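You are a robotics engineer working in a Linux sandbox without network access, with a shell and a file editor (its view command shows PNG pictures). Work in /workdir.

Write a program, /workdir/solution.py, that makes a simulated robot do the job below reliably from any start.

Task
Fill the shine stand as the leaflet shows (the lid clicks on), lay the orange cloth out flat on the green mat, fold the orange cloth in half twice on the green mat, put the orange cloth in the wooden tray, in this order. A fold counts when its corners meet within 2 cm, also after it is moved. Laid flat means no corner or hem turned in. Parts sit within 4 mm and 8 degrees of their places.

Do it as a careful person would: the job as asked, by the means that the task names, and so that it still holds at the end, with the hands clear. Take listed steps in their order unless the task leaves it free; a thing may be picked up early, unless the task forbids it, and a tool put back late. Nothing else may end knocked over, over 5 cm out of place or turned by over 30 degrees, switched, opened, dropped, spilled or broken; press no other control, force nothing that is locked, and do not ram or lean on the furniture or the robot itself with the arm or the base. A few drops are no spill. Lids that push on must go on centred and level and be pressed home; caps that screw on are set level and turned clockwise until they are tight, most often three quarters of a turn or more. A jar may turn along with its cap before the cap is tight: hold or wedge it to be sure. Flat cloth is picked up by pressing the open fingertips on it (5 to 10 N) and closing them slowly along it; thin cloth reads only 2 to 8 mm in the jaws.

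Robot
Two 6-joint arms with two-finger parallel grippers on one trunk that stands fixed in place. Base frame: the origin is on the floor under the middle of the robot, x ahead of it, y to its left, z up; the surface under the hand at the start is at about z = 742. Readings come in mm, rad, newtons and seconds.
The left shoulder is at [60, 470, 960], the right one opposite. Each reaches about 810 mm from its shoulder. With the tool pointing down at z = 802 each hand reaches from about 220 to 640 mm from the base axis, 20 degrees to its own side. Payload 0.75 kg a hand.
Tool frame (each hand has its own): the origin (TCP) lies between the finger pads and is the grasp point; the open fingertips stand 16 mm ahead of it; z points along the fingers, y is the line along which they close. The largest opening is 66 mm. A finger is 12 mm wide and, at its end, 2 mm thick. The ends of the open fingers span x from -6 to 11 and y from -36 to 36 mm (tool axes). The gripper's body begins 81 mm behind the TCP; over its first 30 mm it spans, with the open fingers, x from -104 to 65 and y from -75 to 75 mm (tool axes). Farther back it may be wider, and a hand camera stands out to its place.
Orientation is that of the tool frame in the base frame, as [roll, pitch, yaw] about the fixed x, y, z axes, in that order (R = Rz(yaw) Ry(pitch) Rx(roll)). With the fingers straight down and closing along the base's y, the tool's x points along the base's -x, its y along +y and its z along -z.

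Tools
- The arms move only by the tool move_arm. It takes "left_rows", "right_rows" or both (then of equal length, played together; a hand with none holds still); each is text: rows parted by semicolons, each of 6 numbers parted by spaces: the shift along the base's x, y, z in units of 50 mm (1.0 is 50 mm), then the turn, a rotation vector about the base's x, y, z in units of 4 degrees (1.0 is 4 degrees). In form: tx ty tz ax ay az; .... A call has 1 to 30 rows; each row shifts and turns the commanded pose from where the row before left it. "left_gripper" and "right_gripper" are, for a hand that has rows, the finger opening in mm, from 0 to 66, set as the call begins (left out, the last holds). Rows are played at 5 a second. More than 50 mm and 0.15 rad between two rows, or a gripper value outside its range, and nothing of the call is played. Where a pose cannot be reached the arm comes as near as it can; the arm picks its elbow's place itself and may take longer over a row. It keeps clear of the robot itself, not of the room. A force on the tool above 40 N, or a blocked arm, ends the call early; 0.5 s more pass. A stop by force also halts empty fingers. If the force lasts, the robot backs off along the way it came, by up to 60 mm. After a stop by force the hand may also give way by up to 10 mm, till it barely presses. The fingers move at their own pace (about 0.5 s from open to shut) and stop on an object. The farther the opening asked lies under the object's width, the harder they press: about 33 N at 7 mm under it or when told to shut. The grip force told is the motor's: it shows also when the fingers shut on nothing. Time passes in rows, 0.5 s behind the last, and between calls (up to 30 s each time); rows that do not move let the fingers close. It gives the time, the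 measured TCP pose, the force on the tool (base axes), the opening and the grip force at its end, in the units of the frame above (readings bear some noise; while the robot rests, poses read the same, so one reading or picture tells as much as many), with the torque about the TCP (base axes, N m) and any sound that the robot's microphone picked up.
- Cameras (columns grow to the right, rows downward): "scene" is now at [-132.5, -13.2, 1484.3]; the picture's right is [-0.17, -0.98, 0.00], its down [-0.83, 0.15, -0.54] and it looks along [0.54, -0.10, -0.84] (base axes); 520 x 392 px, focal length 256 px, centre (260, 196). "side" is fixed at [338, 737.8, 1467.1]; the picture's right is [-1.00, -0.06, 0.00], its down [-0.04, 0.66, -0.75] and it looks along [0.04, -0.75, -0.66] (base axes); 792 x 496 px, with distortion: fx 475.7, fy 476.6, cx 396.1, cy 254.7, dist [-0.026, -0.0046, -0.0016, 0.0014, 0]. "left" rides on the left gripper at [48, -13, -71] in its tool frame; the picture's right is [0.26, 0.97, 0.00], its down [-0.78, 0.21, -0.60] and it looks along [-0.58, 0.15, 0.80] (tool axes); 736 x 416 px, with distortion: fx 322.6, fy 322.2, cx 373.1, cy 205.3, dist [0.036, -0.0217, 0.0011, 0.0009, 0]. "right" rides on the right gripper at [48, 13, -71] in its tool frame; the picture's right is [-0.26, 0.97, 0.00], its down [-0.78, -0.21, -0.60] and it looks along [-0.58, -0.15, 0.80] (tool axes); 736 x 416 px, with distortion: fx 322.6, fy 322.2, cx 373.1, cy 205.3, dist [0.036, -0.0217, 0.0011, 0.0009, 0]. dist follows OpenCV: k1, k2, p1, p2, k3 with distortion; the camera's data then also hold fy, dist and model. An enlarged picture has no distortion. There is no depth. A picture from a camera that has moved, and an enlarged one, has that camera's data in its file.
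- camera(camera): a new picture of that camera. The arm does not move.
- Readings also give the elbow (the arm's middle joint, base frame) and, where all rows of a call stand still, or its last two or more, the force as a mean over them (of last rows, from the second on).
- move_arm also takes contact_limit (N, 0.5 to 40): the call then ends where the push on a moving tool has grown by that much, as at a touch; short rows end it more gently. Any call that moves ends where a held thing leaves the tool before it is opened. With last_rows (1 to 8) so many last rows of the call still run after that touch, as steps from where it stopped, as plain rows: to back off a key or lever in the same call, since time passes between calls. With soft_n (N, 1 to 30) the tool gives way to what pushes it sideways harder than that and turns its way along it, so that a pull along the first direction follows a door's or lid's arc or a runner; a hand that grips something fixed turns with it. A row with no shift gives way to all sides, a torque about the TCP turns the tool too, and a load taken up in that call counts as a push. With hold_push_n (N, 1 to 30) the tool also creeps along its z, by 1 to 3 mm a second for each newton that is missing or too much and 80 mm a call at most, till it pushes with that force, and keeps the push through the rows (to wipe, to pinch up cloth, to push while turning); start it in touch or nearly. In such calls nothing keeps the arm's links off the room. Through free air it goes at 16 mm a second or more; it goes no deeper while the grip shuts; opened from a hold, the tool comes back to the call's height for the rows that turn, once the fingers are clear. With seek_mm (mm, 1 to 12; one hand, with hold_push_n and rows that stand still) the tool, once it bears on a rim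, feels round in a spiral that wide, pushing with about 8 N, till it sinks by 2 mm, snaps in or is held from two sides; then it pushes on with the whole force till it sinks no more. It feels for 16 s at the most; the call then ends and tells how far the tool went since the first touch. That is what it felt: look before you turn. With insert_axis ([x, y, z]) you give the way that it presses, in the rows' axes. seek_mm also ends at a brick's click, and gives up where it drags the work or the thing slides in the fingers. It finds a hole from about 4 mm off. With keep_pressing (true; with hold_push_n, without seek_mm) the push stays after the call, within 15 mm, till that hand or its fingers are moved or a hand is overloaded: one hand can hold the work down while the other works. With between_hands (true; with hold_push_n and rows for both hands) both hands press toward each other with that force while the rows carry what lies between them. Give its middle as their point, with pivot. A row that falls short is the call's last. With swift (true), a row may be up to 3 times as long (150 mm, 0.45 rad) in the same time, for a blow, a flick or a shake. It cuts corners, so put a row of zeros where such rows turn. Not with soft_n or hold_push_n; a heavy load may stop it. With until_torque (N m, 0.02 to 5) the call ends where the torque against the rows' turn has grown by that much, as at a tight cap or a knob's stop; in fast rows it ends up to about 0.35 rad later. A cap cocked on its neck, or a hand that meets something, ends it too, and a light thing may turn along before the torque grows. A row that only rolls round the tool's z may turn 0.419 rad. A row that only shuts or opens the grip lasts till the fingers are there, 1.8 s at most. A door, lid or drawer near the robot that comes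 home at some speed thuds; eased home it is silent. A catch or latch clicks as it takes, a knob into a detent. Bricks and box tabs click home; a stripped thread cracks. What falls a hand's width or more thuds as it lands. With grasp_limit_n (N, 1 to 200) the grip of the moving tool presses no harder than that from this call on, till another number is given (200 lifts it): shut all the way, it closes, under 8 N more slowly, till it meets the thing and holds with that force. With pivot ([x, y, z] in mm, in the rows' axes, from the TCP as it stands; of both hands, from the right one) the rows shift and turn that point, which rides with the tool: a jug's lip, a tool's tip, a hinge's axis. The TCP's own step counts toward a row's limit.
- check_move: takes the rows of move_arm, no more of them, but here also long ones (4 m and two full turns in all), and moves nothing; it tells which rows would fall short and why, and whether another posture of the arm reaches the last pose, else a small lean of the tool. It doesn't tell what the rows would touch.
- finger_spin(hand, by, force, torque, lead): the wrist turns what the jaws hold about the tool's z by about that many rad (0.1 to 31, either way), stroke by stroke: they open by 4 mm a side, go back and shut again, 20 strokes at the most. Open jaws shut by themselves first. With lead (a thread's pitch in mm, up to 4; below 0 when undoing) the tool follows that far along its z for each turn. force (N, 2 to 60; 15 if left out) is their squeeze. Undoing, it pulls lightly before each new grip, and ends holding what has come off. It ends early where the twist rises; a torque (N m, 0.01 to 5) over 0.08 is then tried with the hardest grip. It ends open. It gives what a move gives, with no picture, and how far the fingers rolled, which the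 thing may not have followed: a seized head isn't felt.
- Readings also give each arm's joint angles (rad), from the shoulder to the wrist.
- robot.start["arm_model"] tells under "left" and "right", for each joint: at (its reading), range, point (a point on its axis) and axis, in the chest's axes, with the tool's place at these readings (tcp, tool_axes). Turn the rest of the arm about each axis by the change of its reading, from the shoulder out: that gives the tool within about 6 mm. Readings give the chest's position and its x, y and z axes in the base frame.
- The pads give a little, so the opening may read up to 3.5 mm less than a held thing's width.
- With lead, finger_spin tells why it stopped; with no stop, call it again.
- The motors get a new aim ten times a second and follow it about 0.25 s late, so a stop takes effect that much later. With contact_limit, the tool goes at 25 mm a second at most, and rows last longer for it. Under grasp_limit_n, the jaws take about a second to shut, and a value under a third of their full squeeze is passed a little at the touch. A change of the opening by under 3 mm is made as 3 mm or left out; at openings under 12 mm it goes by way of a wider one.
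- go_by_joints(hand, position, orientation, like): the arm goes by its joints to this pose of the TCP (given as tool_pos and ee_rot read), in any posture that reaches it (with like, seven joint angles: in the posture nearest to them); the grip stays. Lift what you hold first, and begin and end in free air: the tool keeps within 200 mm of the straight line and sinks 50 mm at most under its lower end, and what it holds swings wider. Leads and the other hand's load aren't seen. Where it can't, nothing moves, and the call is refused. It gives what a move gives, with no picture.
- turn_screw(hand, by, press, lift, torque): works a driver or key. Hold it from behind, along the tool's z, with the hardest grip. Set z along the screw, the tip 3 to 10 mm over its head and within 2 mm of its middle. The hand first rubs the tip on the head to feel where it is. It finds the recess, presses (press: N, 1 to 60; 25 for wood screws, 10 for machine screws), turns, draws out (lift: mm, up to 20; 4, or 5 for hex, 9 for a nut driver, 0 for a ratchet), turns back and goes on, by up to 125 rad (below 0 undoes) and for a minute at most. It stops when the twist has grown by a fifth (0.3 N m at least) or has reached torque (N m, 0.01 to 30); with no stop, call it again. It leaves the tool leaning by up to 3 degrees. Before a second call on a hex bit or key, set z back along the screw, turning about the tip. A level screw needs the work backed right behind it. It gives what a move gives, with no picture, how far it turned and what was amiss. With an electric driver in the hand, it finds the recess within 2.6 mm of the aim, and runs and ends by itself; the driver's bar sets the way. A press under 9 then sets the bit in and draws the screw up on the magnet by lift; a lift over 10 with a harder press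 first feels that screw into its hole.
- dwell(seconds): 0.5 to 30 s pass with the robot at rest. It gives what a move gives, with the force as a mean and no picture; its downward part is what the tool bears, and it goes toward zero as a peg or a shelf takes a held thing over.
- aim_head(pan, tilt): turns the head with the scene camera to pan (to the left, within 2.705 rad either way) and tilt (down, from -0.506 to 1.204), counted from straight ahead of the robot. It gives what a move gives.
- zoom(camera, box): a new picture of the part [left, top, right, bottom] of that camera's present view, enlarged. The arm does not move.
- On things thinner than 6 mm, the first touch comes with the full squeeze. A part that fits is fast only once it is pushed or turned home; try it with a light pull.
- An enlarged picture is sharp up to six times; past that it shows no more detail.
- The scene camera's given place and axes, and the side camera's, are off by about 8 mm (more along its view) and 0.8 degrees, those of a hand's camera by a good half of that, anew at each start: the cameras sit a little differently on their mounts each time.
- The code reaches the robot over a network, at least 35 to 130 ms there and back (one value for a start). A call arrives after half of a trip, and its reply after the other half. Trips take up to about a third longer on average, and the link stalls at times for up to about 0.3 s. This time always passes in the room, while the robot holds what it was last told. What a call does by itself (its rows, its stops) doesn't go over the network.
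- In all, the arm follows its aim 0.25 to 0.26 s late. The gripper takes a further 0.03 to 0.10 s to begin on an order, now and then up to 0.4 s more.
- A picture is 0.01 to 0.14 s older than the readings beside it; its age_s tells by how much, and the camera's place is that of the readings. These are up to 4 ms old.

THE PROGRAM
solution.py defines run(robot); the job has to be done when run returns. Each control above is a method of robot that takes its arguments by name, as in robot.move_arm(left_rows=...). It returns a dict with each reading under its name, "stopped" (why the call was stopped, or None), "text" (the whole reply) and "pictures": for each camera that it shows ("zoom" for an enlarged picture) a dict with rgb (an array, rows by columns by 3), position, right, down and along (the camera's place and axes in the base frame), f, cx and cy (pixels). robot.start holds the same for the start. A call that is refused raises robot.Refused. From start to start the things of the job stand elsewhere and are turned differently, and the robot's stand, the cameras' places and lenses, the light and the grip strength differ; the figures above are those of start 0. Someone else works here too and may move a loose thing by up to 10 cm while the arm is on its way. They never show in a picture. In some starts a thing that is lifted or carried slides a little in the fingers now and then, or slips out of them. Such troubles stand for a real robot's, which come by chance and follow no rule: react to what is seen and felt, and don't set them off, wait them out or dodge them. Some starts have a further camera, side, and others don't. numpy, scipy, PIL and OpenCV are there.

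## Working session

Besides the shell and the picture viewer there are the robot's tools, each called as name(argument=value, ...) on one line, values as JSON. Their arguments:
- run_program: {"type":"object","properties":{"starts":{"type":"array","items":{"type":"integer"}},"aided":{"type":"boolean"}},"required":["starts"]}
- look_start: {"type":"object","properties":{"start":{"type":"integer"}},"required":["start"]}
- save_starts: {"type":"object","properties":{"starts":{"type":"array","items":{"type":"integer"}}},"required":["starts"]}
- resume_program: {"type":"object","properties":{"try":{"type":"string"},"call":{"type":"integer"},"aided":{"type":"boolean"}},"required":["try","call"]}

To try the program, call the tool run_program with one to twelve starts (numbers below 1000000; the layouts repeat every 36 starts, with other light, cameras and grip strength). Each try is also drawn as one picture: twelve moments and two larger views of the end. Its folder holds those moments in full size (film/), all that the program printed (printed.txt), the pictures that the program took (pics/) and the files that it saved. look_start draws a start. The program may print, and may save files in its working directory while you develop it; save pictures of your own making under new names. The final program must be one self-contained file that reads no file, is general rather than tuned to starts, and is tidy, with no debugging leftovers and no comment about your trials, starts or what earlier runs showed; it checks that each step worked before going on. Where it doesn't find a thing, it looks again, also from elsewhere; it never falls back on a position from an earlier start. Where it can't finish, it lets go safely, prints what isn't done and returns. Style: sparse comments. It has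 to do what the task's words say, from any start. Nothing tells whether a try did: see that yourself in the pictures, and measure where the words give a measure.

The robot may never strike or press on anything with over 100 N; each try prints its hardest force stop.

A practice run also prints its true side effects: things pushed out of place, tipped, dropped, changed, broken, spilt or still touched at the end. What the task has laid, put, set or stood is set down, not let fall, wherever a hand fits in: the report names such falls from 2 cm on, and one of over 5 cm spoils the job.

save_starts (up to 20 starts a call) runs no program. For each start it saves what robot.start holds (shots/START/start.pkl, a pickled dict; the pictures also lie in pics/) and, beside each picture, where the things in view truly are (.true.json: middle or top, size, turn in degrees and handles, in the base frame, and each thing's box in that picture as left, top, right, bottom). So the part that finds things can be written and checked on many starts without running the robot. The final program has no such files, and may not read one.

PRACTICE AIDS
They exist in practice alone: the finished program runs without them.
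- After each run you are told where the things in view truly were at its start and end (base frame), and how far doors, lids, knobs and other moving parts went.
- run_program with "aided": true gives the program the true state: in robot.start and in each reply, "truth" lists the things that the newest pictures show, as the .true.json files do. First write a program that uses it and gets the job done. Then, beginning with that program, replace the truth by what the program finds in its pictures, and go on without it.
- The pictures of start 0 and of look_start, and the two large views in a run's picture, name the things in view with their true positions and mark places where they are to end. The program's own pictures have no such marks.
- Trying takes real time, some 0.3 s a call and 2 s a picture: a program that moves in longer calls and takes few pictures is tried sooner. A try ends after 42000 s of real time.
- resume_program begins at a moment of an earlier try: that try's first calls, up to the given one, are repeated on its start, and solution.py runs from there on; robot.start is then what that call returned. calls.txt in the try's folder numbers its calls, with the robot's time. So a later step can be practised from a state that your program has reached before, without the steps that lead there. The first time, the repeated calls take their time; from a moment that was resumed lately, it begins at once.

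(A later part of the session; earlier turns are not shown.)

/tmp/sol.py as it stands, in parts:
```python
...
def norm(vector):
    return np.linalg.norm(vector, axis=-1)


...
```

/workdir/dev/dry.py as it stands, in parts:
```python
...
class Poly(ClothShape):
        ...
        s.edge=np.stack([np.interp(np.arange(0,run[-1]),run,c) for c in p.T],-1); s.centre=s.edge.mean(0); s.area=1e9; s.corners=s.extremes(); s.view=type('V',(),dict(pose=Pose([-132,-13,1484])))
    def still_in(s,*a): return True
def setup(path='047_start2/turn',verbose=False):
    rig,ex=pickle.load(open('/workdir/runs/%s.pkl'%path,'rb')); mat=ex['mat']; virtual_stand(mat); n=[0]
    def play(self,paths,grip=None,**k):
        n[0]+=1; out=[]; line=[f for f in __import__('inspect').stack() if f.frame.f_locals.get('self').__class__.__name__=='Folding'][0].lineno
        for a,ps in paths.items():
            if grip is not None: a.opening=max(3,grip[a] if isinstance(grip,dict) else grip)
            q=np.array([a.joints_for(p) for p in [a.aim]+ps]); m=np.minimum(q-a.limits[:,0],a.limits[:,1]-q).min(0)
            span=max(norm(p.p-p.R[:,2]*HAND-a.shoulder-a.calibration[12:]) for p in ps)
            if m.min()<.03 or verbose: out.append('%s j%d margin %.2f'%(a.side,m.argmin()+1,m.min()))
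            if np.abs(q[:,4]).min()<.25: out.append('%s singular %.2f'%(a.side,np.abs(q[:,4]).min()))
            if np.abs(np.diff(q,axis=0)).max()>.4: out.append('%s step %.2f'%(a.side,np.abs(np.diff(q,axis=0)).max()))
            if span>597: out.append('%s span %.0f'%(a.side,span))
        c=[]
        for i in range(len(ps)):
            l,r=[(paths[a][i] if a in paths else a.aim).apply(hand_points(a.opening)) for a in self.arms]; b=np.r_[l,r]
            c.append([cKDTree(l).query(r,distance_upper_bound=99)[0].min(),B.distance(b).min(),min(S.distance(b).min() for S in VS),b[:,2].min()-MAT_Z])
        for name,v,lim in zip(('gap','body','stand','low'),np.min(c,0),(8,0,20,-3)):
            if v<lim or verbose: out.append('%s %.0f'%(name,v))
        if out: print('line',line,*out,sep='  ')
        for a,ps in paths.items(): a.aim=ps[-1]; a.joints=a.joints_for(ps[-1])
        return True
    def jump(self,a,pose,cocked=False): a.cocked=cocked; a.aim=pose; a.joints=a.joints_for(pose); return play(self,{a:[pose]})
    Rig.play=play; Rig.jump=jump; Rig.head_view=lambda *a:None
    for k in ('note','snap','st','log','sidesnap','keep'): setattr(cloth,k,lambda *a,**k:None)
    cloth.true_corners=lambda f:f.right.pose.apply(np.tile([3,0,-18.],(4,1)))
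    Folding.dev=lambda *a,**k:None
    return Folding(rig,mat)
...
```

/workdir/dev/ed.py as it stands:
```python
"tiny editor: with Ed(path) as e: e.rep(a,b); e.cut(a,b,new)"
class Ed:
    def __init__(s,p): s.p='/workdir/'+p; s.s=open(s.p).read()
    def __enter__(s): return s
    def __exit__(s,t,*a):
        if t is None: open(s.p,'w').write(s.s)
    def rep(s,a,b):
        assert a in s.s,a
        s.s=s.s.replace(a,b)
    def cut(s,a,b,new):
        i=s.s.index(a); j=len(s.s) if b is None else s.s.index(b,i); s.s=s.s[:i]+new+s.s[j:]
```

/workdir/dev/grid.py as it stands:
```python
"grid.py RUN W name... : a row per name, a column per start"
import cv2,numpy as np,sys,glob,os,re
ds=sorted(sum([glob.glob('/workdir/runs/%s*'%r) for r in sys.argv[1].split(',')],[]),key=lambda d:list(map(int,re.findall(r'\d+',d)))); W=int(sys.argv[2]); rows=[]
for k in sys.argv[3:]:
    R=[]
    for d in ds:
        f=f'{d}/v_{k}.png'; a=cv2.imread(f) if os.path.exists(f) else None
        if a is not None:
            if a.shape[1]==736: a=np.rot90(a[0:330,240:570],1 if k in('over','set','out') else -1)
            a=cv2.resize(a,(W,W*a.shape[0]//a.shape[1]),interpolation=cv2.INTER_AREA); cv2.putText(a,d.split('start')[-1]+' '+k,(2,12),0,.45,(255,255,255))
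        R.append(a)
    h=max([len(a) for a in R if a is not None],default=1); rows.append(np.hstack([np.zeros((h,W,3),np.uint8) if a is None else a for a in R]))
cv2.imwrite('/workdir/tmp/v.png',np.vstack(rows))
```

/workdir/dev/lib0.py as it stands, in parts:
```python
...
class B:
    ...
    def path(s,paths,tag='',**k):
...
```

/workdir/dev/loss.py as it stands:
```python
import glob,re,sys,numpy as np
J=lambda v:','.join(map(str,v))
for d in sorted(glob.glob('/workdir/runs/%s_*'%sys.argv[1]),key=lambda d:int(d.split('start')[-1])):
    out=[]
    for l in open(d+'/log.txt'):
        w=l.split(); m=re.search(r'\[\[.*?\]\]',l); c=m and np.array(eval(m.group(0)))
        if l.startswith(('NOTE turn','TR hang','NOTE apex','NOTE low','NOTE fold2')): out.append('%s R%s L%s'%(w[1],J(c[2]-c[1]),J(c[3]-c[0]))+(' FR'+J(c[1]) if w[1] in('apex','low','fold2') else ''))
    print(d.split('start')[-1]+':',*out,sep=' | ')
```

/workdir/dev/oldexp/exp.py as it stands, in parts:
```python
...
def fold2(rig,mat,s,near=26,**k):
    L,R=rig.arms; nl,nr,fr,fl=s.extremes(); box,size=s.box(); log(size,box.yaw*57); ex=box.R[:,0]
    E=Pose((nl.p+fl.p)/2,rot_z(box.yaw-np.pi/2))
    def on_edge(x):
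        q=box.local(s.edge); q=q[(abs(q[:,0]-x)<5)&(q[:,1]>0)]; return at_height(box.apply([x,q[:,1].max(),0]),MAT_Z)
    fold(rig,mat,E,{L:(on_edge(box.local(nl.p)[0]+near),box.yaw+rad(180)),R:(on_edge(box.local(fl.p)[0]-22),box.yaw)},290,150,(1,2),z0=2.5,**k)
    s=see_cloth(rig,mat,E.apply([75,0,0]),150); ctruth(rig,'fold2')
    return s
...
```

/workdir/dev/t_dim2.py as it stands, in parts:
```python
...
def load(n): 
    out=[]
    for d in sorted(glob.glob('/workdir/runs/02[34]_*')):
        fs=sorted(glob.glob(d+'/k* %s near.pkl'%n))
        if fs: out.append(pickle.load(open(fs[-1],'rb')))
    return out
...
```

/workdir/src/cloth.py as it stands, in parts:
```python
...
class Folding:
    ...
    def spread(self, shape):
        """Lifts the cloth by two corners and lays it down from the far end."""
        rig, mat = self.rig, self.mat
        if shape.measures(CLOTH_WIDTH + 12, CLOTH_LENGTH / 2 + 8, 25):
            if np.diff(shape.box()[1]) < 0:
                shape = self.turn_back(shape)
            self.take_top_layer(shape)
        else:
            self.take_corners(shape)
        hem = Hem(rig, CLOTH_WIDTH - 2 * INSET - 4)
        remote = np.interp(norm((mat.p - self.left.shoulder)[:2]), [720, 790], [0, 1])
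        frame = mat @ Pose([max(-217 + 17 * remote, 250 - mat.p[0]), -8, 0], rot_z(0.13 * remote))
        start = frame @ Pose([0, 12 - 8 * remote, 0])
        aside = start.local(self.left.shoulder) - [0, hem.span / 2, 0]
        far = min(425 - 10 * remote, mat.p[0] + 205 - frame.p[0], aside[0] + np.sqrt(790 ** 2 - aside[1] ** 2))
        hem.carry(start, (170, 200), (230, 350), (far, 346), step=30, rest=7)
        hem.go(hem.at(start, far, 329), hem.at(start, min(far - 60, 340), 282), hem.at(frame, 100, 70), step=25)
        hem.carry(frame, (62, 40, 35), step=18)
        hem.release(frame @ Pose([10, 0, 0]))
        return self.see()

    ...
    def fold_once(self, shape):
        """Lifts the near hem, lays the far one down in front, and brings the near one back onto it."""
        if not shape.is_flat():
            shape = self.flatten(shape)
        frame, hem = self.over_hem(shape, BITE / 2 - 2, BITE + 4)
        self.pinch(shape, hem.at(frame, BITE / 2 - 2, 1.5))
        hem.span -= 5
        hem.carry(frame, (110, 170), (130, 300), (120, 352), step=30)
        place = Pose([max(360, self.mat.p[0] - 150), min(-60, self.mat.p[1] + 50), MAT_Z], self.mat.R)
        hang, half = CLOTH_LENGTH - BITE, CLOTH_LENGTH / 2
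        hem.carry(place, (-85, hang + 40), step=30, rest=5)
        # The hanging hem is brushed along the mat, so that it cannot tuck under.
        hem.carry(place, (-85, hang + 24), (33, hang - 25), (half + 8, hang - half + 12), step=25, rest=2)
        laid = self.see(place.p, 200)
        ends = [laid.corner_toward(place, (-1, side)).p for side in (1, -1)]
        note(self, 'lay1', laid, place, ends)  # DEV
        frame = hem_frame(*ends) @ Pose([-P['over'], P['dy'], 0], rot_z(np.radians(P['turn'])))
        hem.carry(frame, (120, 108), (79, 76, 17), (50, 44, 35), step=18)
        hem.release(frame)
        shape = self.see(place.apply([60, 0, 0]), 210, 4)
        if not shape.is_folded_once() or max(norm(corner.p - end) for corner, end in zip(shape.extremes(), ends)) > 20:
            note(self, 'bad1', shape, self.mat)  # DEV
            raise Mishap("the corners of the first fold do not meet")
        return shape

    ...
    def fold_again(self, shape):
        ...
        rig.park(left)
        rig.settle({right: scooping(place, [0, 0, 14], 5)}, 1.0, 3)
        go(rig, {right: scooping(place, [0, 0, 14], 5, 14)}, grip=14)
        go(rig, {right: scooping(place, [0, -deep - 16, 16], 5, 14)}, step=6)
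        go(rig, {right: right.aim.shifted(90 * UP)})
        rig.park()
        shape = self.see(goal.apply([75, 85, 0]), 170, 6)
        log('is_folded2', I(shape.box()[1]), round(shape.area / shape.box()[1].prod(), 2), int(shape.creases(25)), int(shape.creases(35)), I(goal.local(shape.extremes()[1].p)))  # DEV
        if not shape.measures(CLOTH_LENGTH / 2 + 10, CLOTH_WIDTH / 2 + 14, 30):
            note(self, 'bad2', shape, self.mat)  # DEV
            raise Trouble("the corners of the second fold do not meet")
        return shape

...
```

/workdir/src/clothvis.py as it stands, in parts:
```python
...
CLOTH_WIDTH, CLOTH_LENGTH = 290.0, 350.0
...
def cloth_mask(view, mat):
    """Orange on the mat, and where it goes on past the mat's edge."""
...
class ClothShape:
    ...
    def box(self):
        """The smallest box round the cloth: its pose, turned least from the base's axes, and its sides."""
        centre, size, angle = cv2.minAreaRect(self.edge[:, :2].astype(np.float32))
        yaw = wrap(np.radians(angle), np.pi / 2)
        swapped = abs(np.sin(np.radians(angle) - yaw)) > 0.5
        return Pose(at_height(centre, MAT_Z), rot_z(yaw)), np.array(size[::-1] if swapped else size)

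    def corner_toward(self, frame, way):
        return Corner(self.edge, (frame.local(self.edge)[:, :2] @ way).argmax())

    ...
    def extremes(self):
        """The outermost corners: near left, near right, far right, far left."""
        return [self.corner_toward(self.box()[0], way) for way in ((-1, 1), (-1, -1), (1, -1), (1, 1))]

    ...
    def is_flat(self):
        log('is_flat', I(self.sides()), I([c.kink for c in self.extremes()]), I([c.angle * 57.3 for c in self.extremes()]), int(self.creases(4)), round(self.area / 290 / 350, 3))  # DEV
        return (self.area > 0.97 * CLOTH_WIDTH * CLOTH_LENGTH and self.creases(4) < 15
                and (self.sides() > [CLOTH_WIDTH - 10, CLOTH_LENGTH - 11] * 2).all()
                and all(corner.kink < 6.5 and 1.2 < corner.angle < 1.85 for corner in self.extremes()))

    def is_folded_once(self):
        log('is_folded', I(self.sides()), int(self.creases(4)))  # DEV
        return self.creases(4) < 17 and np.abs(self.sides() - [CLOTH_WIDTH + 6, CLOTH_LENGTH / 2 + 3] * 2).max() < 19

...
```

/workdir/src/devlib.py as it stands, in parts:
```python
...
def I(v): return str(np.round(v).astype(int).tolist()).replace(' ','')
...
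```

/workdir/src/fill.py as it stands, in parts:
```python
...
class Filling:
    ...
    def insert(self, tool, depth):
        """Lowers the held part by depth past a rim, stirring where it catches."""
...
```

```bash
cd /workdir && sed -i 's/    def still_in(s,\*a): return True/    def still_in(s,*a): return True\n    def creases(s,*a): return 0/' dev/dry.py && cat > /tmp/c.py <<'E'
import sys,pickle,glob; sys.path.insert(0,'/workdir/src')
from cloth import *
import clothvis; L=[]; clothvis.log=lambda *a:L.append(a)
def S(d,n,z=2):
    v,mat,F,c=pickle.load(open(glob.glob(d+'/k* %s.pkl'%n)[0],'rb')); return ClothShape(v,cloth_mask(v,mat),742+z),F,c
for d in sorted(glob.glob('/workdir/runs/071_start*')):
    s=S(d,'flat')[0]; ok=s.is_flat(); l,F,_=S(d,'lay1'); ends=[l.corner_toward(F,(-1,k)).p for k in (1,-1)]; f,_,c=S(d,'fold1',4); t=S(d,'turn')[0]
    print(d[-7:],ok or L[-1],f.is_folded_once(),I([k.p-e for k,e in zip(f.extremes(),ends)]),I(c[2]-c[1]),I(f.box()[1]),I(t.box()[1]),round(t.box()[0].yaw,2),I(S(d,'fold2',6)[0].box()[1]) if glob.glob(d+'/k*fold2.pkl') else '')
E
cd tmp; python3 /tmp/c.py; python3 ../dev/dry.py "mx=[495],my=[-100]"
```

```text
_start1 True True [[-3,1,0],[-1,-15,0]] [-2,-12,0] [193,309] [318,184] -0.03 [167,185]
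start12 True True [[-7,1,0],[1,-15,0]] [-2,-12,0] [191,313] [323,182] 0.0 
start15 True True [[-4,1,0],[3,-18,0]] [2,-13,0] [192,308] [315,184] -0.04 [170,184]
start16 True True [[-3,0,0],[-1,-14,0]] [-2,-11,0] [194,310] [322,185] -0.04 [166,186]
_start3 True True [[-2,0,0],[11,-15,0]] [7,-14,2] [190,314] [323,184] -0.13 [167,183]
_start4 True True [[-4,0,0],[3,-16,0]] [4,-12,1] [193,309] [318,184] -0.06 [170,182]
_start5 True False [[-7,1,0],[-7,-9,0]] [-12,-7,0] [185,309] [318,185] -0.01 [160,192]
_start6 True True [[-2,0,0],[2,-17,0]] [2,-14,1] [192,306] [315,183] -0.04 
_start8 True True [[-3,2,0],[-1,-16,0]] [0,-13,0] [193,307] [318,182] -0.01 [166,186]
_start9 True True [[-5,0,0],[0,-18,0]] [-1,-14,0] [191,309] [319,183] -0.01 [162,185]
MAT 495 -100Traceback (most recent call last):
  File "/workdir/tmp/../dev/dry.py", line 50, in <module>
    f.find_tray=lambda:f.mat@Pose([-30,-350,0]); f.face_tray(rect(418,min(y+12,my-25)-25,155,178)); f.stow(rect(min(mx-30,460)-89,min(-45,my+120)-77,178,155))
                                                                                                    ~~~~~~^^^^^^^^^^^^^^^^^^^^^^^^^^^^^^^^^^^^^^^^^^^^^^^^^^^^
  File "/workdir/src/cloth.py", line 440, in stow
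    view = rig.head_view(tray.p, 260); hide_arm(view, right); keep('hover', view, tray)  # DEV
                                       ~~~~~~~~^^^^^^^^^^^^^
  File "/workdir/src/clear.py", line 48, in hide_arm
    cv2.fillConvexPoly(view.hidden, cv2.convexHull(np.int32(np.clip(view.project(points), -9999, 9999))), 1)
                       ^^^^^^^^^^^
AttributeError: 'NoneType' object has no attribute 'hidden'
```

```bash
cd /workdir && PYTHONPATH=dev python3 - <<'E'
from ed import Ed
with Ed('src/cloth.py') as e:
    e.rep("""        if not shape.is_folded_once() or max(norm(corner.p - end) for corner, end in zip(shape.extremes(), ends)) > 20:""","""        gaps = norm(shape.edge[[corner.index for corner in shape.extremes()[:2]]] - ends)
        if gaps.max() > 21 or not shape.is_folded_once():""")
    e.rep("CLOTH_WIDTH + 12, CLOTH_LENGTH / 2 + 8, 25","CLOTH_WIDTH + 25, CLOTH_LENGTH / 2 + 13, 28")
    e.rep("CLOTH_WIDTH / 2 + 14, 30","CLOTH_WIDTH / 2 + 18, 24")
with Ed('dev/dry.py') as e: e.rep("'sidesnap','keep'","'sidesnap','keep','hide_arm'")
E
cd tmp; python3 ../dev/dry.py "mx=[495],my=[-100]"; cat ../solution.py
```

```text
MAT 495 -100
import sys; sys.path.insert(0,'/workdir/src')
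from main import run
```

run_program(starts=[0,3,5,6,7,9,12,13,16], aided=true)

```text
start 0: the program ran to its end; ended at 500 s after 334 calls; force stops 0; side effects: none; picture: runs/072_start0/film.png
truly, at the start (base frame, mm): small wax tin middle [300.0, 303.0, 754.0], turned -103.0 degrees; white lotion bottle middle [324.0, 372.0, 775.0], turned -62.0 degrees; red shine brush middle [318.0, 179.0, 755.0], turned 57.0 degrees; dauber middle [405.0, 330.0, 797.0], turned -90.0 degrees; blue tin lid middle [480.0, 353.0, 745.0], turned -23.0 degrees; orange cloth middle [514.0, -100.0, 753.0], its own corners [[633.0, -42.0, 745.0], [636.0, -200.0, 743.0], [414.0, -211.0, 743.0], [396.0, 55.0, 743.0]], 52% lying open; green mat top [495.0, -100.0, 742.0], turned -90.0 degrees; wooden tray top [465.0, -450.0, 745.0], turned -90.0 degrees; steel shank middle [355.0, 450.0, 762.0], turned 0.0 degrees
truly, at the end (base frame, mm): small wax tin middle [495.0, 276.0, 762.0], turned -42.0 degrees; white lotion bottle middle [495.0, 181.0, 783.0], turned -76.0 degrees; red shine brush middle [555.0, 251.0, 763.0], turned 90.0 degrees; dauber middle [557.0, 159.0, 801.0], turned -105.0 degrees; blue tin lid middle [495.0, 276.0, 774.0], turned -97.0 degrees; orange cloth middle [463.0, -442.0, 749.0], its own corners [[378.0, -361.0, 749.0], [382.0, -366.0, 748.0], [384.0, -362.0, 747.0], [385.0, -378.0, 751.0]], 26% lying open; green mat top [495.0, -100.0, 742.0], turned -90.0 degrees; wooden tray top [465.0, -450.0, 745.0], turned -90.0 degrees; steel shank middle [355.0, 450.0, 762.0], turned 0.0 degrees; pale heel lift middle [355.0, 541.0, 763.0], turned -90.0 degrees; cork filler middle [460.0, 450.0, 762.0], turned 0.0 degrees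; dark heel lift middle [355.0, 636.0, 763.0], turned -90.0 degrees; dark heel lift middle [460.0, 541.0, 763.0], turned -90.0 degrees; wooden tray middle [465.0, -450.0, 753.0], turned -90.0 degrees; pale heel lift middle [460.0, 636.0, 763.0], turned -90.0 degrees; steel toe plate middle [566.0, 538.0, 761.0], turned -90.0 degrees
The job is done.

start 3: the program ran to its end; ended at 549 s after 351 calls; force stops 0; side effects: none; picture: runs/072_start3/film.png
truly, at the start (base frame, mm): small wax tin middle [305.0, 183.0, 754.0], turned 148.0 degrees; white lotion bottle middle [502.0, 366.0, 775.0], turned 154.0 degrees; red shine brush middle [406.0, 233.0, 755.0], turned -81.0 degrees; dauber middle [405.0, 330.0, 797.0], turned -90.0 degrees; blue tin lid middle [332.0, 305.0, 745.0], turned -2.0 degrees; orange cloth middle [461.0, -102.0, 753.0], its own corners [[550.0, -2.0, 744.0], [613.0, -147.0, 743.0], [410.0, -242.0, 743.0], [287.0, -8.0, 743.0]], 52% lying open; green mat top [495.0, -100.0, 742.0], turned -90.0 degrees; wooden tray top [465.0, -450.0, 745.0], turned -90.0 degrees; steel shank middle [355.0, 450.0, 762.0], turned 0.0 degrees; cork filler middle [460.0, 450.0, 762.0], turned 0.0 degrees; pale heel lift middle [355.0, 541.0, 763.0], turned -90.0 degrees; dark heel lift middle [460.0, 541.0, 763.0], turned -90.0 degrees
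truly, at the end (base frame, mm): small wax tin middle [495.0, 275.0, 762.0], turned 175.0 degrees; white lotion bottle middle [495.0, 180.0, 783.0], turned 139.0 degrees; red shine brush middle [556.0, 250.0, 763.0], turned -90.0 degrees; dauber middle [556.0, 159.0, 801.0], turned -111.0 degrees; blue tin lid middle [495.0, 275.0, 774.0], turned 59.0 degrees; orange cloth middle [463.0, -443.0, 749.0], its own corners [[382.0, -360.0, 748.0], [381.0, -367.0, 747.0], [382.0, -366.0, 746.0], [391.0, -377.0, 751.0]], 27% lying open; green mat top [495.0, -100.0, 742.0], turned -90.0 degrees; wooden tray top [465.0, -450.0, 745.0], turned -90.0 degrees; steel shank middle [355.0, 450.0, 762.0], turned 0.0 degrees; pale heel lift middle [355.0, 541.0, 763.0], turned -90.0 degrees; dark heel lift middle [355.0, 636.0, 763.0], turned -90.0 degrees; cork filler middle [460.0, 450.0, 762.0], turned 0.0 degrees; dark heel lift middle [460.0, 541.0, 763.0], turned -90.0 degrees; wooden tray middle [465.0, -450.0, 753.0], turned -90.0 degrees; pale heel lift middle [460.0, 636.0, 763.0], turned -90.0 degrees; steel toe plate middle [566.0, 538.0, 761.0], turned -90.0 degrees
The job is done.

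start 5: the program ran to its end; ended at 503 s after 341 calls; force stops 0; side effects: none; picture: runs/072_start5/film.png
truly, at the start (base frame, mm): small wax tin middle [346.0, 110.0, 754.0], turned 154.0 degrees; white lotion bottle middle [350.0, 237.0, 775.0], turned -147.0 degrees; red shine brush middle [446.0, 107.0, 756.0], turned 115.0 degrees; dauber middle [455.0, 280.0, 797.0], turned -90.0 degrees; blue tin lid middle [590.0, 302.0, 745.0], turned -35.0 degrees; orange cloth middle [527.0, -128.0, 753.0], its own corners [[588.0, -11.0, 744.0], [685.0, -136.0, 743.0], [512.0, -275.0, 743.0], [336.0, -83.0, 743.0]], 51% lying open; green mat top [545.0, -150.0, 742.0], turned -90.0 degrees; wooden tray top [515.0, -500.0, 745.0], turned -90.0 degrees; steel shank middle [405.0, 400.0, 762.0], turned 0.0 degrees; cork filler middle [510.0, 400.0, 762.0], turned 0.0 degrees; pale heel lift middle [405.0, 491.0, 763.0], turned -90.0 degrees
truly, at the end (base frame, mm): small wax tin middle [545.0, 226.0, 762.0], turned -172.0 degrees; white lotion bottle middle [545.0, 131.0, 783.0], turned -131.0 degrees; red shine brush middle [607.0, 199.0, 763.0], turned 90.0 degrees; dauber middle [606.0, 109.0, 801.0], turned -90.0 degrees; blue tin lid middle [545.0, 226.0, 774.0], turned 10.0 degrees; orange cloth middle [513.0, -499.0, 748.0], its own corners [[429.0, -414.0, 746.0], [437.0, -421.0, 746.0], [433.0, -426.0, 746.0], [434.0, -428.0, 751.0]], 26% lying open; green mat top [545.0, -150.0, 742.0], turned -90.0 degrees; wooden tray top [515.0, -500.0, 745.0], turned -90.0 degrees; pale heel lift middle [405.0, 491.0, 763.0], turned -90.0 degrees; steel shank middle [405.0, 400.0, 762.0], turned 0.0 degrees; dark heel lift middle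 [405.0, 586.0, 763.0], turned -90.0 degrees; dark heel lift middle [510.0, 491.0, 763.0], turned -90.0 degrees; cork filler middle [510.0, 400.0, 762.0], turned 0.0 degrees; pale heel lift middle [510.0, 586.0, 763.0], turned -90.0 degrees; wooden tray middle [515.0, -500.0, 753.0], turned -90.0 degrees; steel toe plate middle [616.0, 488.0, 761.0], turned -90.0 degrees
Trying again: the fold was not caught
The job is done.

start 6: the program ran to its end; ended at 476 s after 320 calls; force stops 0; side effects: none; picture: runs/072_start6/film.png
truly, at the start (base frame, mm): small wax tin middle [318.0, 138.0, 756.0], turned -92.0 degrees; white lotion bottle middle [314.0, 367.0, 775.0], turned -25.0 degrees; red shine brush middle [323.0, 255.0, 755.0], turned 140.0 degrees; dauber middle [405.0, 330.0, 797.0], turned -90.0 degrees; blue tin lid middle [543.0, 363.0, 745.0], turned -177.0 degrees; orange cloth middle [486.0, -140.0, 753.0], its own corners [[595.0, -63.0, 744.0], [622.0, -219.0, 743.0], [403.0, -266.0, 743.0], [335.0, -11.0, 743.0]], 52% lying open; green mat top [495.0, -100.0, 742.0], turned -90.0 degrees; wooden tray top [465.0, -450.0, 745.0], turned -90.0 degrees; steel shank middle [355.0, 450.0, 762.0], turned 0.0 degrees; cork filler middle [460.0, 450.0, 762.0], turned 0.0 degrees
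truly, at the end (base frame, mm): small wax tin middle [495.0, 275.0, 762.0], turned -77.0 degrees; white lotion bottle middle [495.0, 180.0, 783.0], turned -39.0 degrees; red shine brush middle [555.0, 251.0, 763.0], turned 90.0 degrees; dauber middle [556.0, 159.0, 801.0], turned -110.0 degrees; blue tin lid middle [495.0, 275.0, 774.0], turned -147.0 degrees; orange cloth middle [463.0, -442.0, 749.0], its own corners [[378.0, -357.0, 747.0], [384.0, -366.0, 747.0], [381.0, -371.0, 746.0], [388.0, -371.0, 751.0]], 26% lying open; green mat top [495.0, -100.0, 742.0], turned -90.0 degrees; wooden tray top [465.0, -450.0, 745.0], turned -90.0 degrees; steel shank middle [355.0, 450.0, 762.0], turned 0.0 degrees; pale heel lift middle [355.0, 541.0, 763.0], turned -90.0 degrees; cork filler middle [460.0, 450.0, 762.0], turned 0.0 degrees; dark heel lift middle [355.0, 636.0, 763.0], turned -90.0 degrees; dark heel lift middle [460.0, 541.0, 763.0], turned -90.0 degrees; wooden tray middle [465.0, -450.0, 753.0], turned -90.0 degrees; pale heel lift middle [460.0, 636.0, 763.0], turned -90.0 degrees; steel toe plate middle [566.0, 538.0, 761.0], turned -90.0 degrees
The job is done.

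start 7: the program ran to its end; ended at 266 s after 186 calls; force stops 0; side effects: none; picture: runs/072_start7/film.png
truly, at the start (base frame, mm): small wax tin middle [250.0, 124.0, 754.0], turned -81.0 degrees; white lotion bottle middle [274.0, 306.0, 775.0], turned 52.0 degrees; red shine brush middle [348.0, 125.0, 755.0], turned 99.0 degrees; dauber middle [355.0, 280.0, 797.0], turned -90.0 degrees; blue tin lid middle [246.0, 223.0, 745.0], turned 100.0 degrees; orange cloth middle [448.0, -109.0, 753.0], its own corners [[516.0, 4.0, 744.0], [603.0, -128.0, 743.0], [424.0, -259.0, 743.0], [261.0, -54.0, 743.0]], 51% lying open; green mat top [445.0, -150.0, 742.0], turned -90.0 degrees; wooden tray top [415.0, -500.0, 745.0], turned -90.0 degrees; cork filler middle [410.0, 400.0, 762.0], turned 0.0 degrees; steel shank middle [305.0, 400.0, 762.0], turned 0.0 degrees; dark heel lift middle [410.0, 491.0, 763.0], turned -90.0 degrees; pale heel lift middle [305.0, 491.0, 763.0], turned -90.0 degrees; steel toe plate middle [516.0, 488.0, 761.0], turned -90.0 degrees; pale heel lift middle [410.0, 586.0, 763.0], turned -90.0 degrees; dark heel lift middle [305.0, 586.0, 763.0], turned -90.0 degrees
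truly, at the end (base frame, mm): small wax tin middle [445.0, 226.0, 762.0], turned -111.0 degrees; white lotion bottle middle [274.0, 306.0, 775.0], turned 52.0 degrees; red shine brush middle [505.0, 200.0, 763.0], turned 90.0 degrees; dauber middle [355.0, 280.0, 797.0], turned -90.0 degrees; blue tin lid middle [445.0, 226.0, 774.0], turned 129.0 degrees; orange cloth middle [448.0, -109.0, 753.0], its own corners [[516.0, 4.0, 744.0], [603.0, -128.0, 743.0], [424.0, -259.0, 743.0], [261.0, -54.0, 743.0]], 51% lying open; green mat top [445.0, -150.0, 742.0], turned -90.0 degrees; wooden tray top [415.0, -500.0, 745.0], turned -90.0 degrees; pale heel lift middle [305.0, 491.0, 763.0], turned -90.0 degrees; steel shank middle [305.0, 400.0, 762.0], turned 0.0 degrees; dark heel lift middle [410.0, 491.0, 763.0], turned -90.0 degrees; dark heel lift middle [305.0, 586.0, 763.0], turned -90.0 degrees; cork filler middle [410.0, 400.0, 762.0], turned 0.0 degrees; pale heel lift middle [410.0, 586.0, 763.0], turned -90.0 degrees; wooden tray middle [415.0, -500.0, 753.0], turned -90.0 degrees; steel toe plate middle [516.0, 488.0, 761.0], turned -90.0 degrees
Stopped: the brush could not be set in its place. Not done: fill the shine stand; lay the cloth flat and fold it twice; put the cloth in the tray.

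start 9: the program ran to its end; ended at 521 s after 345 calls; force stops 0; side effects: none; picture: runs/072_start9/film.png
truly, at the start (base frame, mm): small wax tin middle [344.0, 170.0, 754.0], turned -172.0 degrees; white lotion bottle middle [506.0, 380.0, 775.0], turned -176.0 degrees; red shine brush middle [409.0, 196.0, 755.0], turned -93.0 degrees; dauber middle [405.0, 330.0, 797.0], turned -90.0 degrees; blue tin lid middle [342.0, 270.0, 745.0], turned 82.0 degrees; orange cloth middle [488.0, -37.0, 753.0], its own corners [[560.0, 77.0, 744.0], [645.0, -59.0, 743.0], [465.0, -181.0, 743.0], [301.0, 25.0, 743.0]], 52% lying open; green mat top [495.0, -100.0, 742.0], turned -90.0 degrees; wooden tray top [465.0, -450.0, 745.0], turned -90.0 degrees; steel shank middle [355.0, 450.0, 762.0], turned 0.0 degrees; wooden tray middle [465.0, -450.0, 753.0], turned -90.0 degrees; cork filler middle [460.0, 450.0, 762.0], turned 0.0 degrees
truly, at the end (base frame, mm): small wax tin middle [497.0, 276.0, 762.0], turned -170.0 degrees; white lotion bottle middle [496.0, 180.0, 783.0], turned 171.0 degrees; red shine brush middle [557.0, 251.0, 763.0], turned -90.0 degrees; dauber middle [556.0, 159.0, 801.0], turned -105.0 degrees; blue tin lid middle [497.0, 276.0, 774.0], turned -142.0 degrees; orange cloth middle [461.0, -442.0, 749.0], its own corners [[381.0, -362.0, 748.0], [377.0, -365.0, 747.0], [375.0, -371.0, 746.0], [387.0, -375.0, 751.0]], 28% lying open; green mat top [495.0, -100.0, 742.0], turned -90.0 degrees; wooden tray top [465.0, -450.0, 745.0], turned -90.0 degrees; steel shank middle [355.0, 450.0, 762.0], turned 0.0 degrees; pale heel lift middle [355.0, 541.0, 763.0], turned -90.0 degrees; cork filler middle [460.0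, 450.0, 762.0], turned 0.0 degrees; dark heel lift middle [355.0, 636.0, 763.0], turned -90.0 degrees; dark heel lift middle [460.0, 541.0, 763.0], turned -90.0 degrees; wooden tray middle [465.0, -450.0, 753.0], turned -90.0 degrees; pale heel lift middle [460.0, 636.0, 763.0], turned -90.0 degrees; steel toe plate middle [566.0, 538.0, 761.0], turned -90.0 degrees
The job is done.

start 12: the program ran to its end; ended at 450 s after 270 calls; force stops 0; side effects: none; picture: runs/072_start12/film.png
truly, at the start (base frame, mm): small wax tin middle [349.0, 92.0, 754.0], turned -71.0 degrees; white lotion bottle middle [372.0, 274.0, 775.0], turned 178.0 degrees; red shine brush middle [445.0, 120.0, 755.0], turned -109.0 degrees; dauber middle [455.0, 230.0, 797.0], turned -90.0 degrees; blue tin lid middle [451.0, 293.0, 745.0], turned 69.0 degrees; orange cloth middle [505.0, -187.0, 753.0], its own corners [[593.0, -87.0, 744.0], [657.0, -232.0, 743.0], [455.0, -328.0, 743.0], [330.0, -96.0, 743.0]], 52% lying open; green mat top [545.0, -200.0, 742.0], turned -90.0 degrees; wooden tray top [515.0, -550.0, 745.0], turned -90.0 degrees; wooden tray middle [515.0, -550.0, 753.0], turned -90.0 degrees; steel shank middle [405.0, 350.0, 762.0], turned 0.0 degrees
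truly, at the end (base frame, mm): small wax tin middle [545.0, 176.0, 762.0], turned -61.0 degrees; white lotion bottle middle [545.0, 81.0, 783.0], turned -167.0 degrees; red shine brush middle [605.0, 150.0, 763.0], turned 90.0 degrees; dauber middle [607.0, 58.0, 801.0], turned -75.0 degrees; blue tin lid middle [545.0, 176.0, 774.0], turned 143.0 degrees; orange cloth middle [469.0, -182.0, 746.0], its own corners [[626.0, -13.0, 743.0], [609.0, -297.0, 743.0], [395.0, -333.0, 753.0], [346.0, -60.0, 750.0]], 80% lying open; green mat top [545.0, -200.0, 742.0], turned -90.0 degrees; wooden tray top [515.0, -550.0, 745.0], turned -90.0 degrees; pale heel lift middle [405.0, 441.0, 763.0], turned -90.0 degrees; dark heel lift middle [405.0, 536.0, 763.0], turned -90.0 degrees; steel shank middle [405.0, 350.0, 762.0], turned 0.0 degrees; dark heel lift middle [510.0, 441.0, 763.0], turned -90.0 degrees; pale heel lift middle [510.0, 536.0, 763.0], turned -90.0 degrees; cork filler middle [510.0, 350.0, 762.0], turned 0.0 degrees; wooden tray middle [515.0, -550.0, 753.0], turned -90.0 degrees; steel toe plate middle [616.0, 438.0, 761.0], turned -90.0 degrees
Laying the cloth out again: the corners of the first fold do not meet
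Laying the cloth out again: the cloth does not lie flat
Laying the cloth out again: the cloth does not lie flat
Laying the cloth out again: the cloth does not lie flat
Stopped: the cloth could not be folded neatly. Not done: lay the cloth flat and fold it twice; put the cloth in the tray.

start 13: the program ran to its end; ended at 481 s after 316 calls; force stops 0; side effects: none; picture: runs/072_start13/film.png
truly, at the start (base frame, mm): small wax tin middle [331.0, 129.0, 754.0], turned -23.0 degrees; white lotion bottle middle [351.0, 288.0, 775.0], turned -96.0 degrees; red shine brush middle [439.0, 118.0, 755.0], turned 20.0 degrees; dauber middle [455.0, 280.0, 797.0], turned -90.0 degrees; blue tin lid middle [340.0, 217.0, 745.0], turned -145.0 degrees; orange cloth middle [578.0, -201.0, 753.0], its own corners [[678.0, -114.0, 744.0], [723.0, -265.0, 743.0], [512.0, -332.0, 743.0], [418.0, -89.0, 743.0]], 52% lying open; green mat top [545.0, -150.0, 742.0], turned -90.0 degrees; wooden tray top [515.0, -500.0, 745.0], turned -90.0 degrees; steel shank middle [405.0, 400.0, 762.0], turned 0.0 degrees; cork filler middle [510.0, 400.0, 762.0], turned 0.0 degrees; pale heel lift middle [405.0, 491.0, 763.0], turned -90.0 degrees
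truly, at the end (base frame, mm): small wax tin middle [545.0, 226.0, 762.0], turned -8.0 degrees; white lotion bottle middle [545.0, 131.0, 783.0], turned -96.0 degrees; red shine brush middle [605.0, 201.0, 763.0], turned -90.0 degrees; dauber middle [605.0, 109.0, 801.0], turned -90.0 degrees; blue tin lid middle [545.0, 226.0, 774.0], turned 140.0 degrees; orange cloth middle [509.0, -493.0, 750.0], its own corners [[425.0, -410.0, 749.0], [430.0, -412.0, 748.0], [430.0, -416.0, 746.0], [440.0, -416.0, 751.0]], 26% lying open; green mat top [545.0, -150.0, 742.0], turned -90.0 degrees; wooden tray top [515.0, -500.0, 745.0], turned -90.0 degrees; pale heel lift middle [405.0, 491.0, 763.0], turned -90.0 degrees; steel shank middle [405.0, 400.0, 762.0], turned 0.0 degrees; dark heel lift middle [405.0, 586.0, 763.0], turned -90.0 degrees; dark heel lift middle [510.0, 491.0, 763.0], turned -90.0 degrees; cork filler middle [510.0, 400.0, 762.0], turned 0.0 degrees; wooden tray middle [515.0, -500.0, 753.0], turned -90.0 degrees; pale heel lift middle [510.0, 586.0, 763.0], turned -90.0 degrees; steel toe plate middle [616.0, 488.0, 761.0], turned -90.0 degrees
The job is done.

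start 16: the program ran to its end; ended at 808 s after 516 calls; force stops 0; side effects: none; picture: runs/072_start16/film.png
truly, at the start (base frame, mm): small wax tin middle [370.0, 123.0, 754.0], turned -35.0 degrees; white lotion bottle middle [333.0, 210.0, 775.0], turned 98.0 degrees; red shine brush middle [458.0, 164.0, 755.0], turned -83.0 degrees; dauber middle [455.0, 280.0, 797.0], turned -90.0 degrees; blue tin lid middle [340.0, 331.0, 745.0], turned -174.0 degrees; orange cloth middle [585.0, -178.0, 753.0], its own corners [[694.0, -101.0, 744.0], [722.0, -257.0, 743.0], [508.0, -303.0, 743.0], [433.0, -51.0, 743.0]], 52% lying open; green mat top [545.0, -150.0, 742.0], turned -90.0 degrees; wooden tray top [515.0, -500.0, 745.0], turned -90.0 degrees; steel shank middle [405.0, 400.0, 762.0], turned 0.0 degrees; cork filler middle [510.0, 400.0, 762.0], turned 0.0 degrees
truly, at the end (base frame, mm): small wax tin middle [546.0, 226.0, 762.0], turned -35.0 degrees; white lotion bottle middle [545.0, 131.0, 783.0], turned 114.0 degrees; red shine brush middle [605.0, 201.0, 763.0], turned -90.0 degrees; dauber middle [605.0, 109.0, 801.0], turned -92.0 degrees; blue tin lid middle [546.0, 226.0, 774.0], turned 139.0 degrees; orange cloth middle [510.0, -493.0, 749.0], its own corners [[420.0, -413.0, 754.0], [423.0, -415.0, 750.0], [435.0, -415.0, 746.0], [425.0, -433.0, 752.0]], 27% lying open; green mat top [545.0, -150.0, 742.0], turned -90.0 degrees; wooden tray top [515.0, -500.0, 745.0], turned -90.0 degrees; pale heel lift middle [405.0, 491.0, 763.0], turned -90.0 degrees; steel shank middle [405.0, 400.0, 762.0], turned 0.0 degrees; dark heel lift middle [405.0, 586.0, 763.0], turned -90.0 degrees; dark heel lift middle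 [510.0, 491.0, 763.0], turned -90.0 degrees; cork filler middle [510.0, 400.0, 762.0], turned 0.0 degrees; pale heel lift middle [510.0, 586.0, 763.0], turned -90.0 degrees; wooden tray middle [515.0, -500.0, 753.0], turned -90.0 degrees; steel toe plate middle [616.0, 488.0, 761.0], turned -90.0 degrees
Laying the cloth out again: the corners could not be taken together
Laying the cloth out again: the cloth does not lie flat
Laying the cloth out again: the cloth does not lie flat
The job is done.
```

```bash
cd /workdir; python3 dev/rep.py 072; python3 dev/loss.py 072; python3 dev/grid.py 072 196 stand fold1 up held hang low fold2 tray
```

```text
0:  z2 e204  0.99  z2 e206  1.0  F1 17 (-1,-10,0|4,-16,0)  turn 10,-3  up 10,-3 S148[-5,-2,0]  held [24,16] 12,7 2.3  drift [3,4,0] -1  F2 17 (6,-7|12,-3|13,-2|19,4)  jaw 9.0  END 18 dy 1,7,-3  !DONE
3:  z2 e199  0.98  z2 e204  0.99  F1 14 (-4,-11,0|2,-14,1)  turn 12,-3  up 10,3 S142[-6,2,0]  held [24,21] 9,16 2.4  drift [2,4,0] -1  F2 19 (4,-2|12,-1|15,-1|17,12)  jaw 10.5  END 19 dy 2,7,-3  !DONE
5:  z1 e208  1.0  z1 e207  1.0  F1 14 (0,-10,1|0,-14,0)  turn 10,-1  up 9,1 S147[-4,-2,0]  held [21,16] 7,5 2.4  drift [2,2,0] 3  F2 13 (5,-5|7,2|13,0|14,3)  !SAY stow the fold was not caught  jaw 7.0  END 16 dy -2,-2,-2  !DONE
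6:  z2 e203  0.99  z2 e207  0.99  F1 16 (-3,-10,0|4,-14,1)  turn 10,-3  up 9,0 S147[-6,-4,0]  held [22,15] 10,7 2.4  drift [3,2,0] 1  F2 16 (3,-7|10,1|15,-1|15,4)  jaw 5.7  END 18 dy -1,0,-1  !DONE
7:  !TROUBLE the brush could not be set in its place
9:  z3 e205  0.99  z3 e208  1.0  F1 14 (2,-9,2|3,-13,0)  turn 10,1  up 9,3 S151[-5,-3,0]  held [29,19] 8,6 2.3  drift [4,4,0] 3  F2 15 (6,4|12,1|19,0|15,14)  jaw 3.1  END 15 dy 3,5,-2  !DONE
12:  z4 e205  0.99  z2 e209  1.0  !SAY fold_once the corners of the first fold do not meet  z10 e194  0.85  !SAY flatten the cloth does not lie flat  z1 e202  0.86  !SAY flatten the cloth does not lie flat  z11 e199  0.8  !SAY flatten the cloth does not lie flat  !TROUBLE the cloth could not be folded neatly
13:  z3 e201  0.99  z1 e208  1.0  F1 13 (1,-12,2|5,-12,0)  turn 12,1  up 6,13 S142[-8,3,0]  held [19,12] 5,15 1.9  held [21,15] 4,12 2.3  drift [2,2,0] -2  F2 18 (7,-9|8,0|16,-2|9,9)  jaw 3.0  END 16 dy 0,3,-2  !DONE
16:  z6 e210  0.98  z2 e217  0.99  F1 13 (0,-10,1|0,-12,0)  turn 10,-2  up 8,8 S141[-7,3,0]  held [24,13] 7,17 1.8  held [29,14] 10,21 1.8  !SAY fold_again the corners could not be taken together  z1 e203  0.48  !SAY flatten the cloth does not lie flat  z8 e203  0.99  !SAY flatten the cloth does not lie flat  z10 e204  1.0  z10 e207  1.0  F1 19 (0,-11,1|13,-8,10)  turn 11,-2  up 13,6 S134[-8,9,0]  held [24,18] 13,18 2.6  drift [0,2,0] -7  F2 18 (5,-6|6,-4|7,8|18,7)  jaw 3.1  END 21 dy -1,2,-5  !DONE
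0: | turn R17,2,0 L10,-3,0 | hang R2,10,-13 L13,6,0 | apex R2,0,-3 L13,6,-1 FR1,1,5 | low R1,0,-4 L11,7,-3 FR14,-1,6 | fold2 R1,1,-2 L13,11,2 FR12,-3,3
3: | turn R14,3,1 L12,-3,0 | hang R1,9,-10 L12,15,-1 | apex R5,0,-2 L11,15,1 FR0,0,3 | low R4,0,-2 L11,16,-6 FR14,-1,4 | fold2 R3,0,-2 L13,14,2 FR12,-1,3
5: | turn R14,-1,0 L10,-1,1 | hang R1,5,-8 L8,4,-2 | apex R6,-3,-2 L8,4,-2 FR0,4,3 | low R5,-2,-1 L8,4,-2 FR11,2,3 | fold2 R6,-2,0 L9,8,3 FR7,2,1
6: | turn R15,3,1 L10,-3,0 | hang R7,8,-11 L11,5,-3 | apex R7,-1,-2 L11,4,-3 FR0,1,4 | low R5,-1,-2 L10,4,-5 FR13,1,5 | fold2 R5,-2,-1 L12,11,3 FR10,1,2
7:
9: | turn R14,1,0 L10,1,2 | hang R1,6,-9 L9,6,1 | apex R9,-1,-2 L9,6,2 FR-1,2,3 | low R7,-1,-1 L9,8,0 FR17,1,3 | fold2 R7,-1,-1 L9,10,3 FR12,1,2
12:
13: | turn R13,4,0 L12,1,2 | hang R0,4,-5 L5,8,-3 | apex R8,-3,-1 L3,8,-3 FR1,2,2 | low R7,-2,-1 L3,12,-9 FR9,1,2 | fold2 R8,-2,-1 L2,18,3 FR8,0,2
16: | turn R13,-2,0 L10,-2,1 | turn R13,13,8 L11,-2,1 | hang R11,21,-12 L10,16,-10 | apex R-2,4,-21 L11,16,-10 FR1,8,29 | low R-3,2,-22 L11,9,-15 FR10,8,29 | fold2 R1,12,-4 L13,13,1 FR6,-4,5
```

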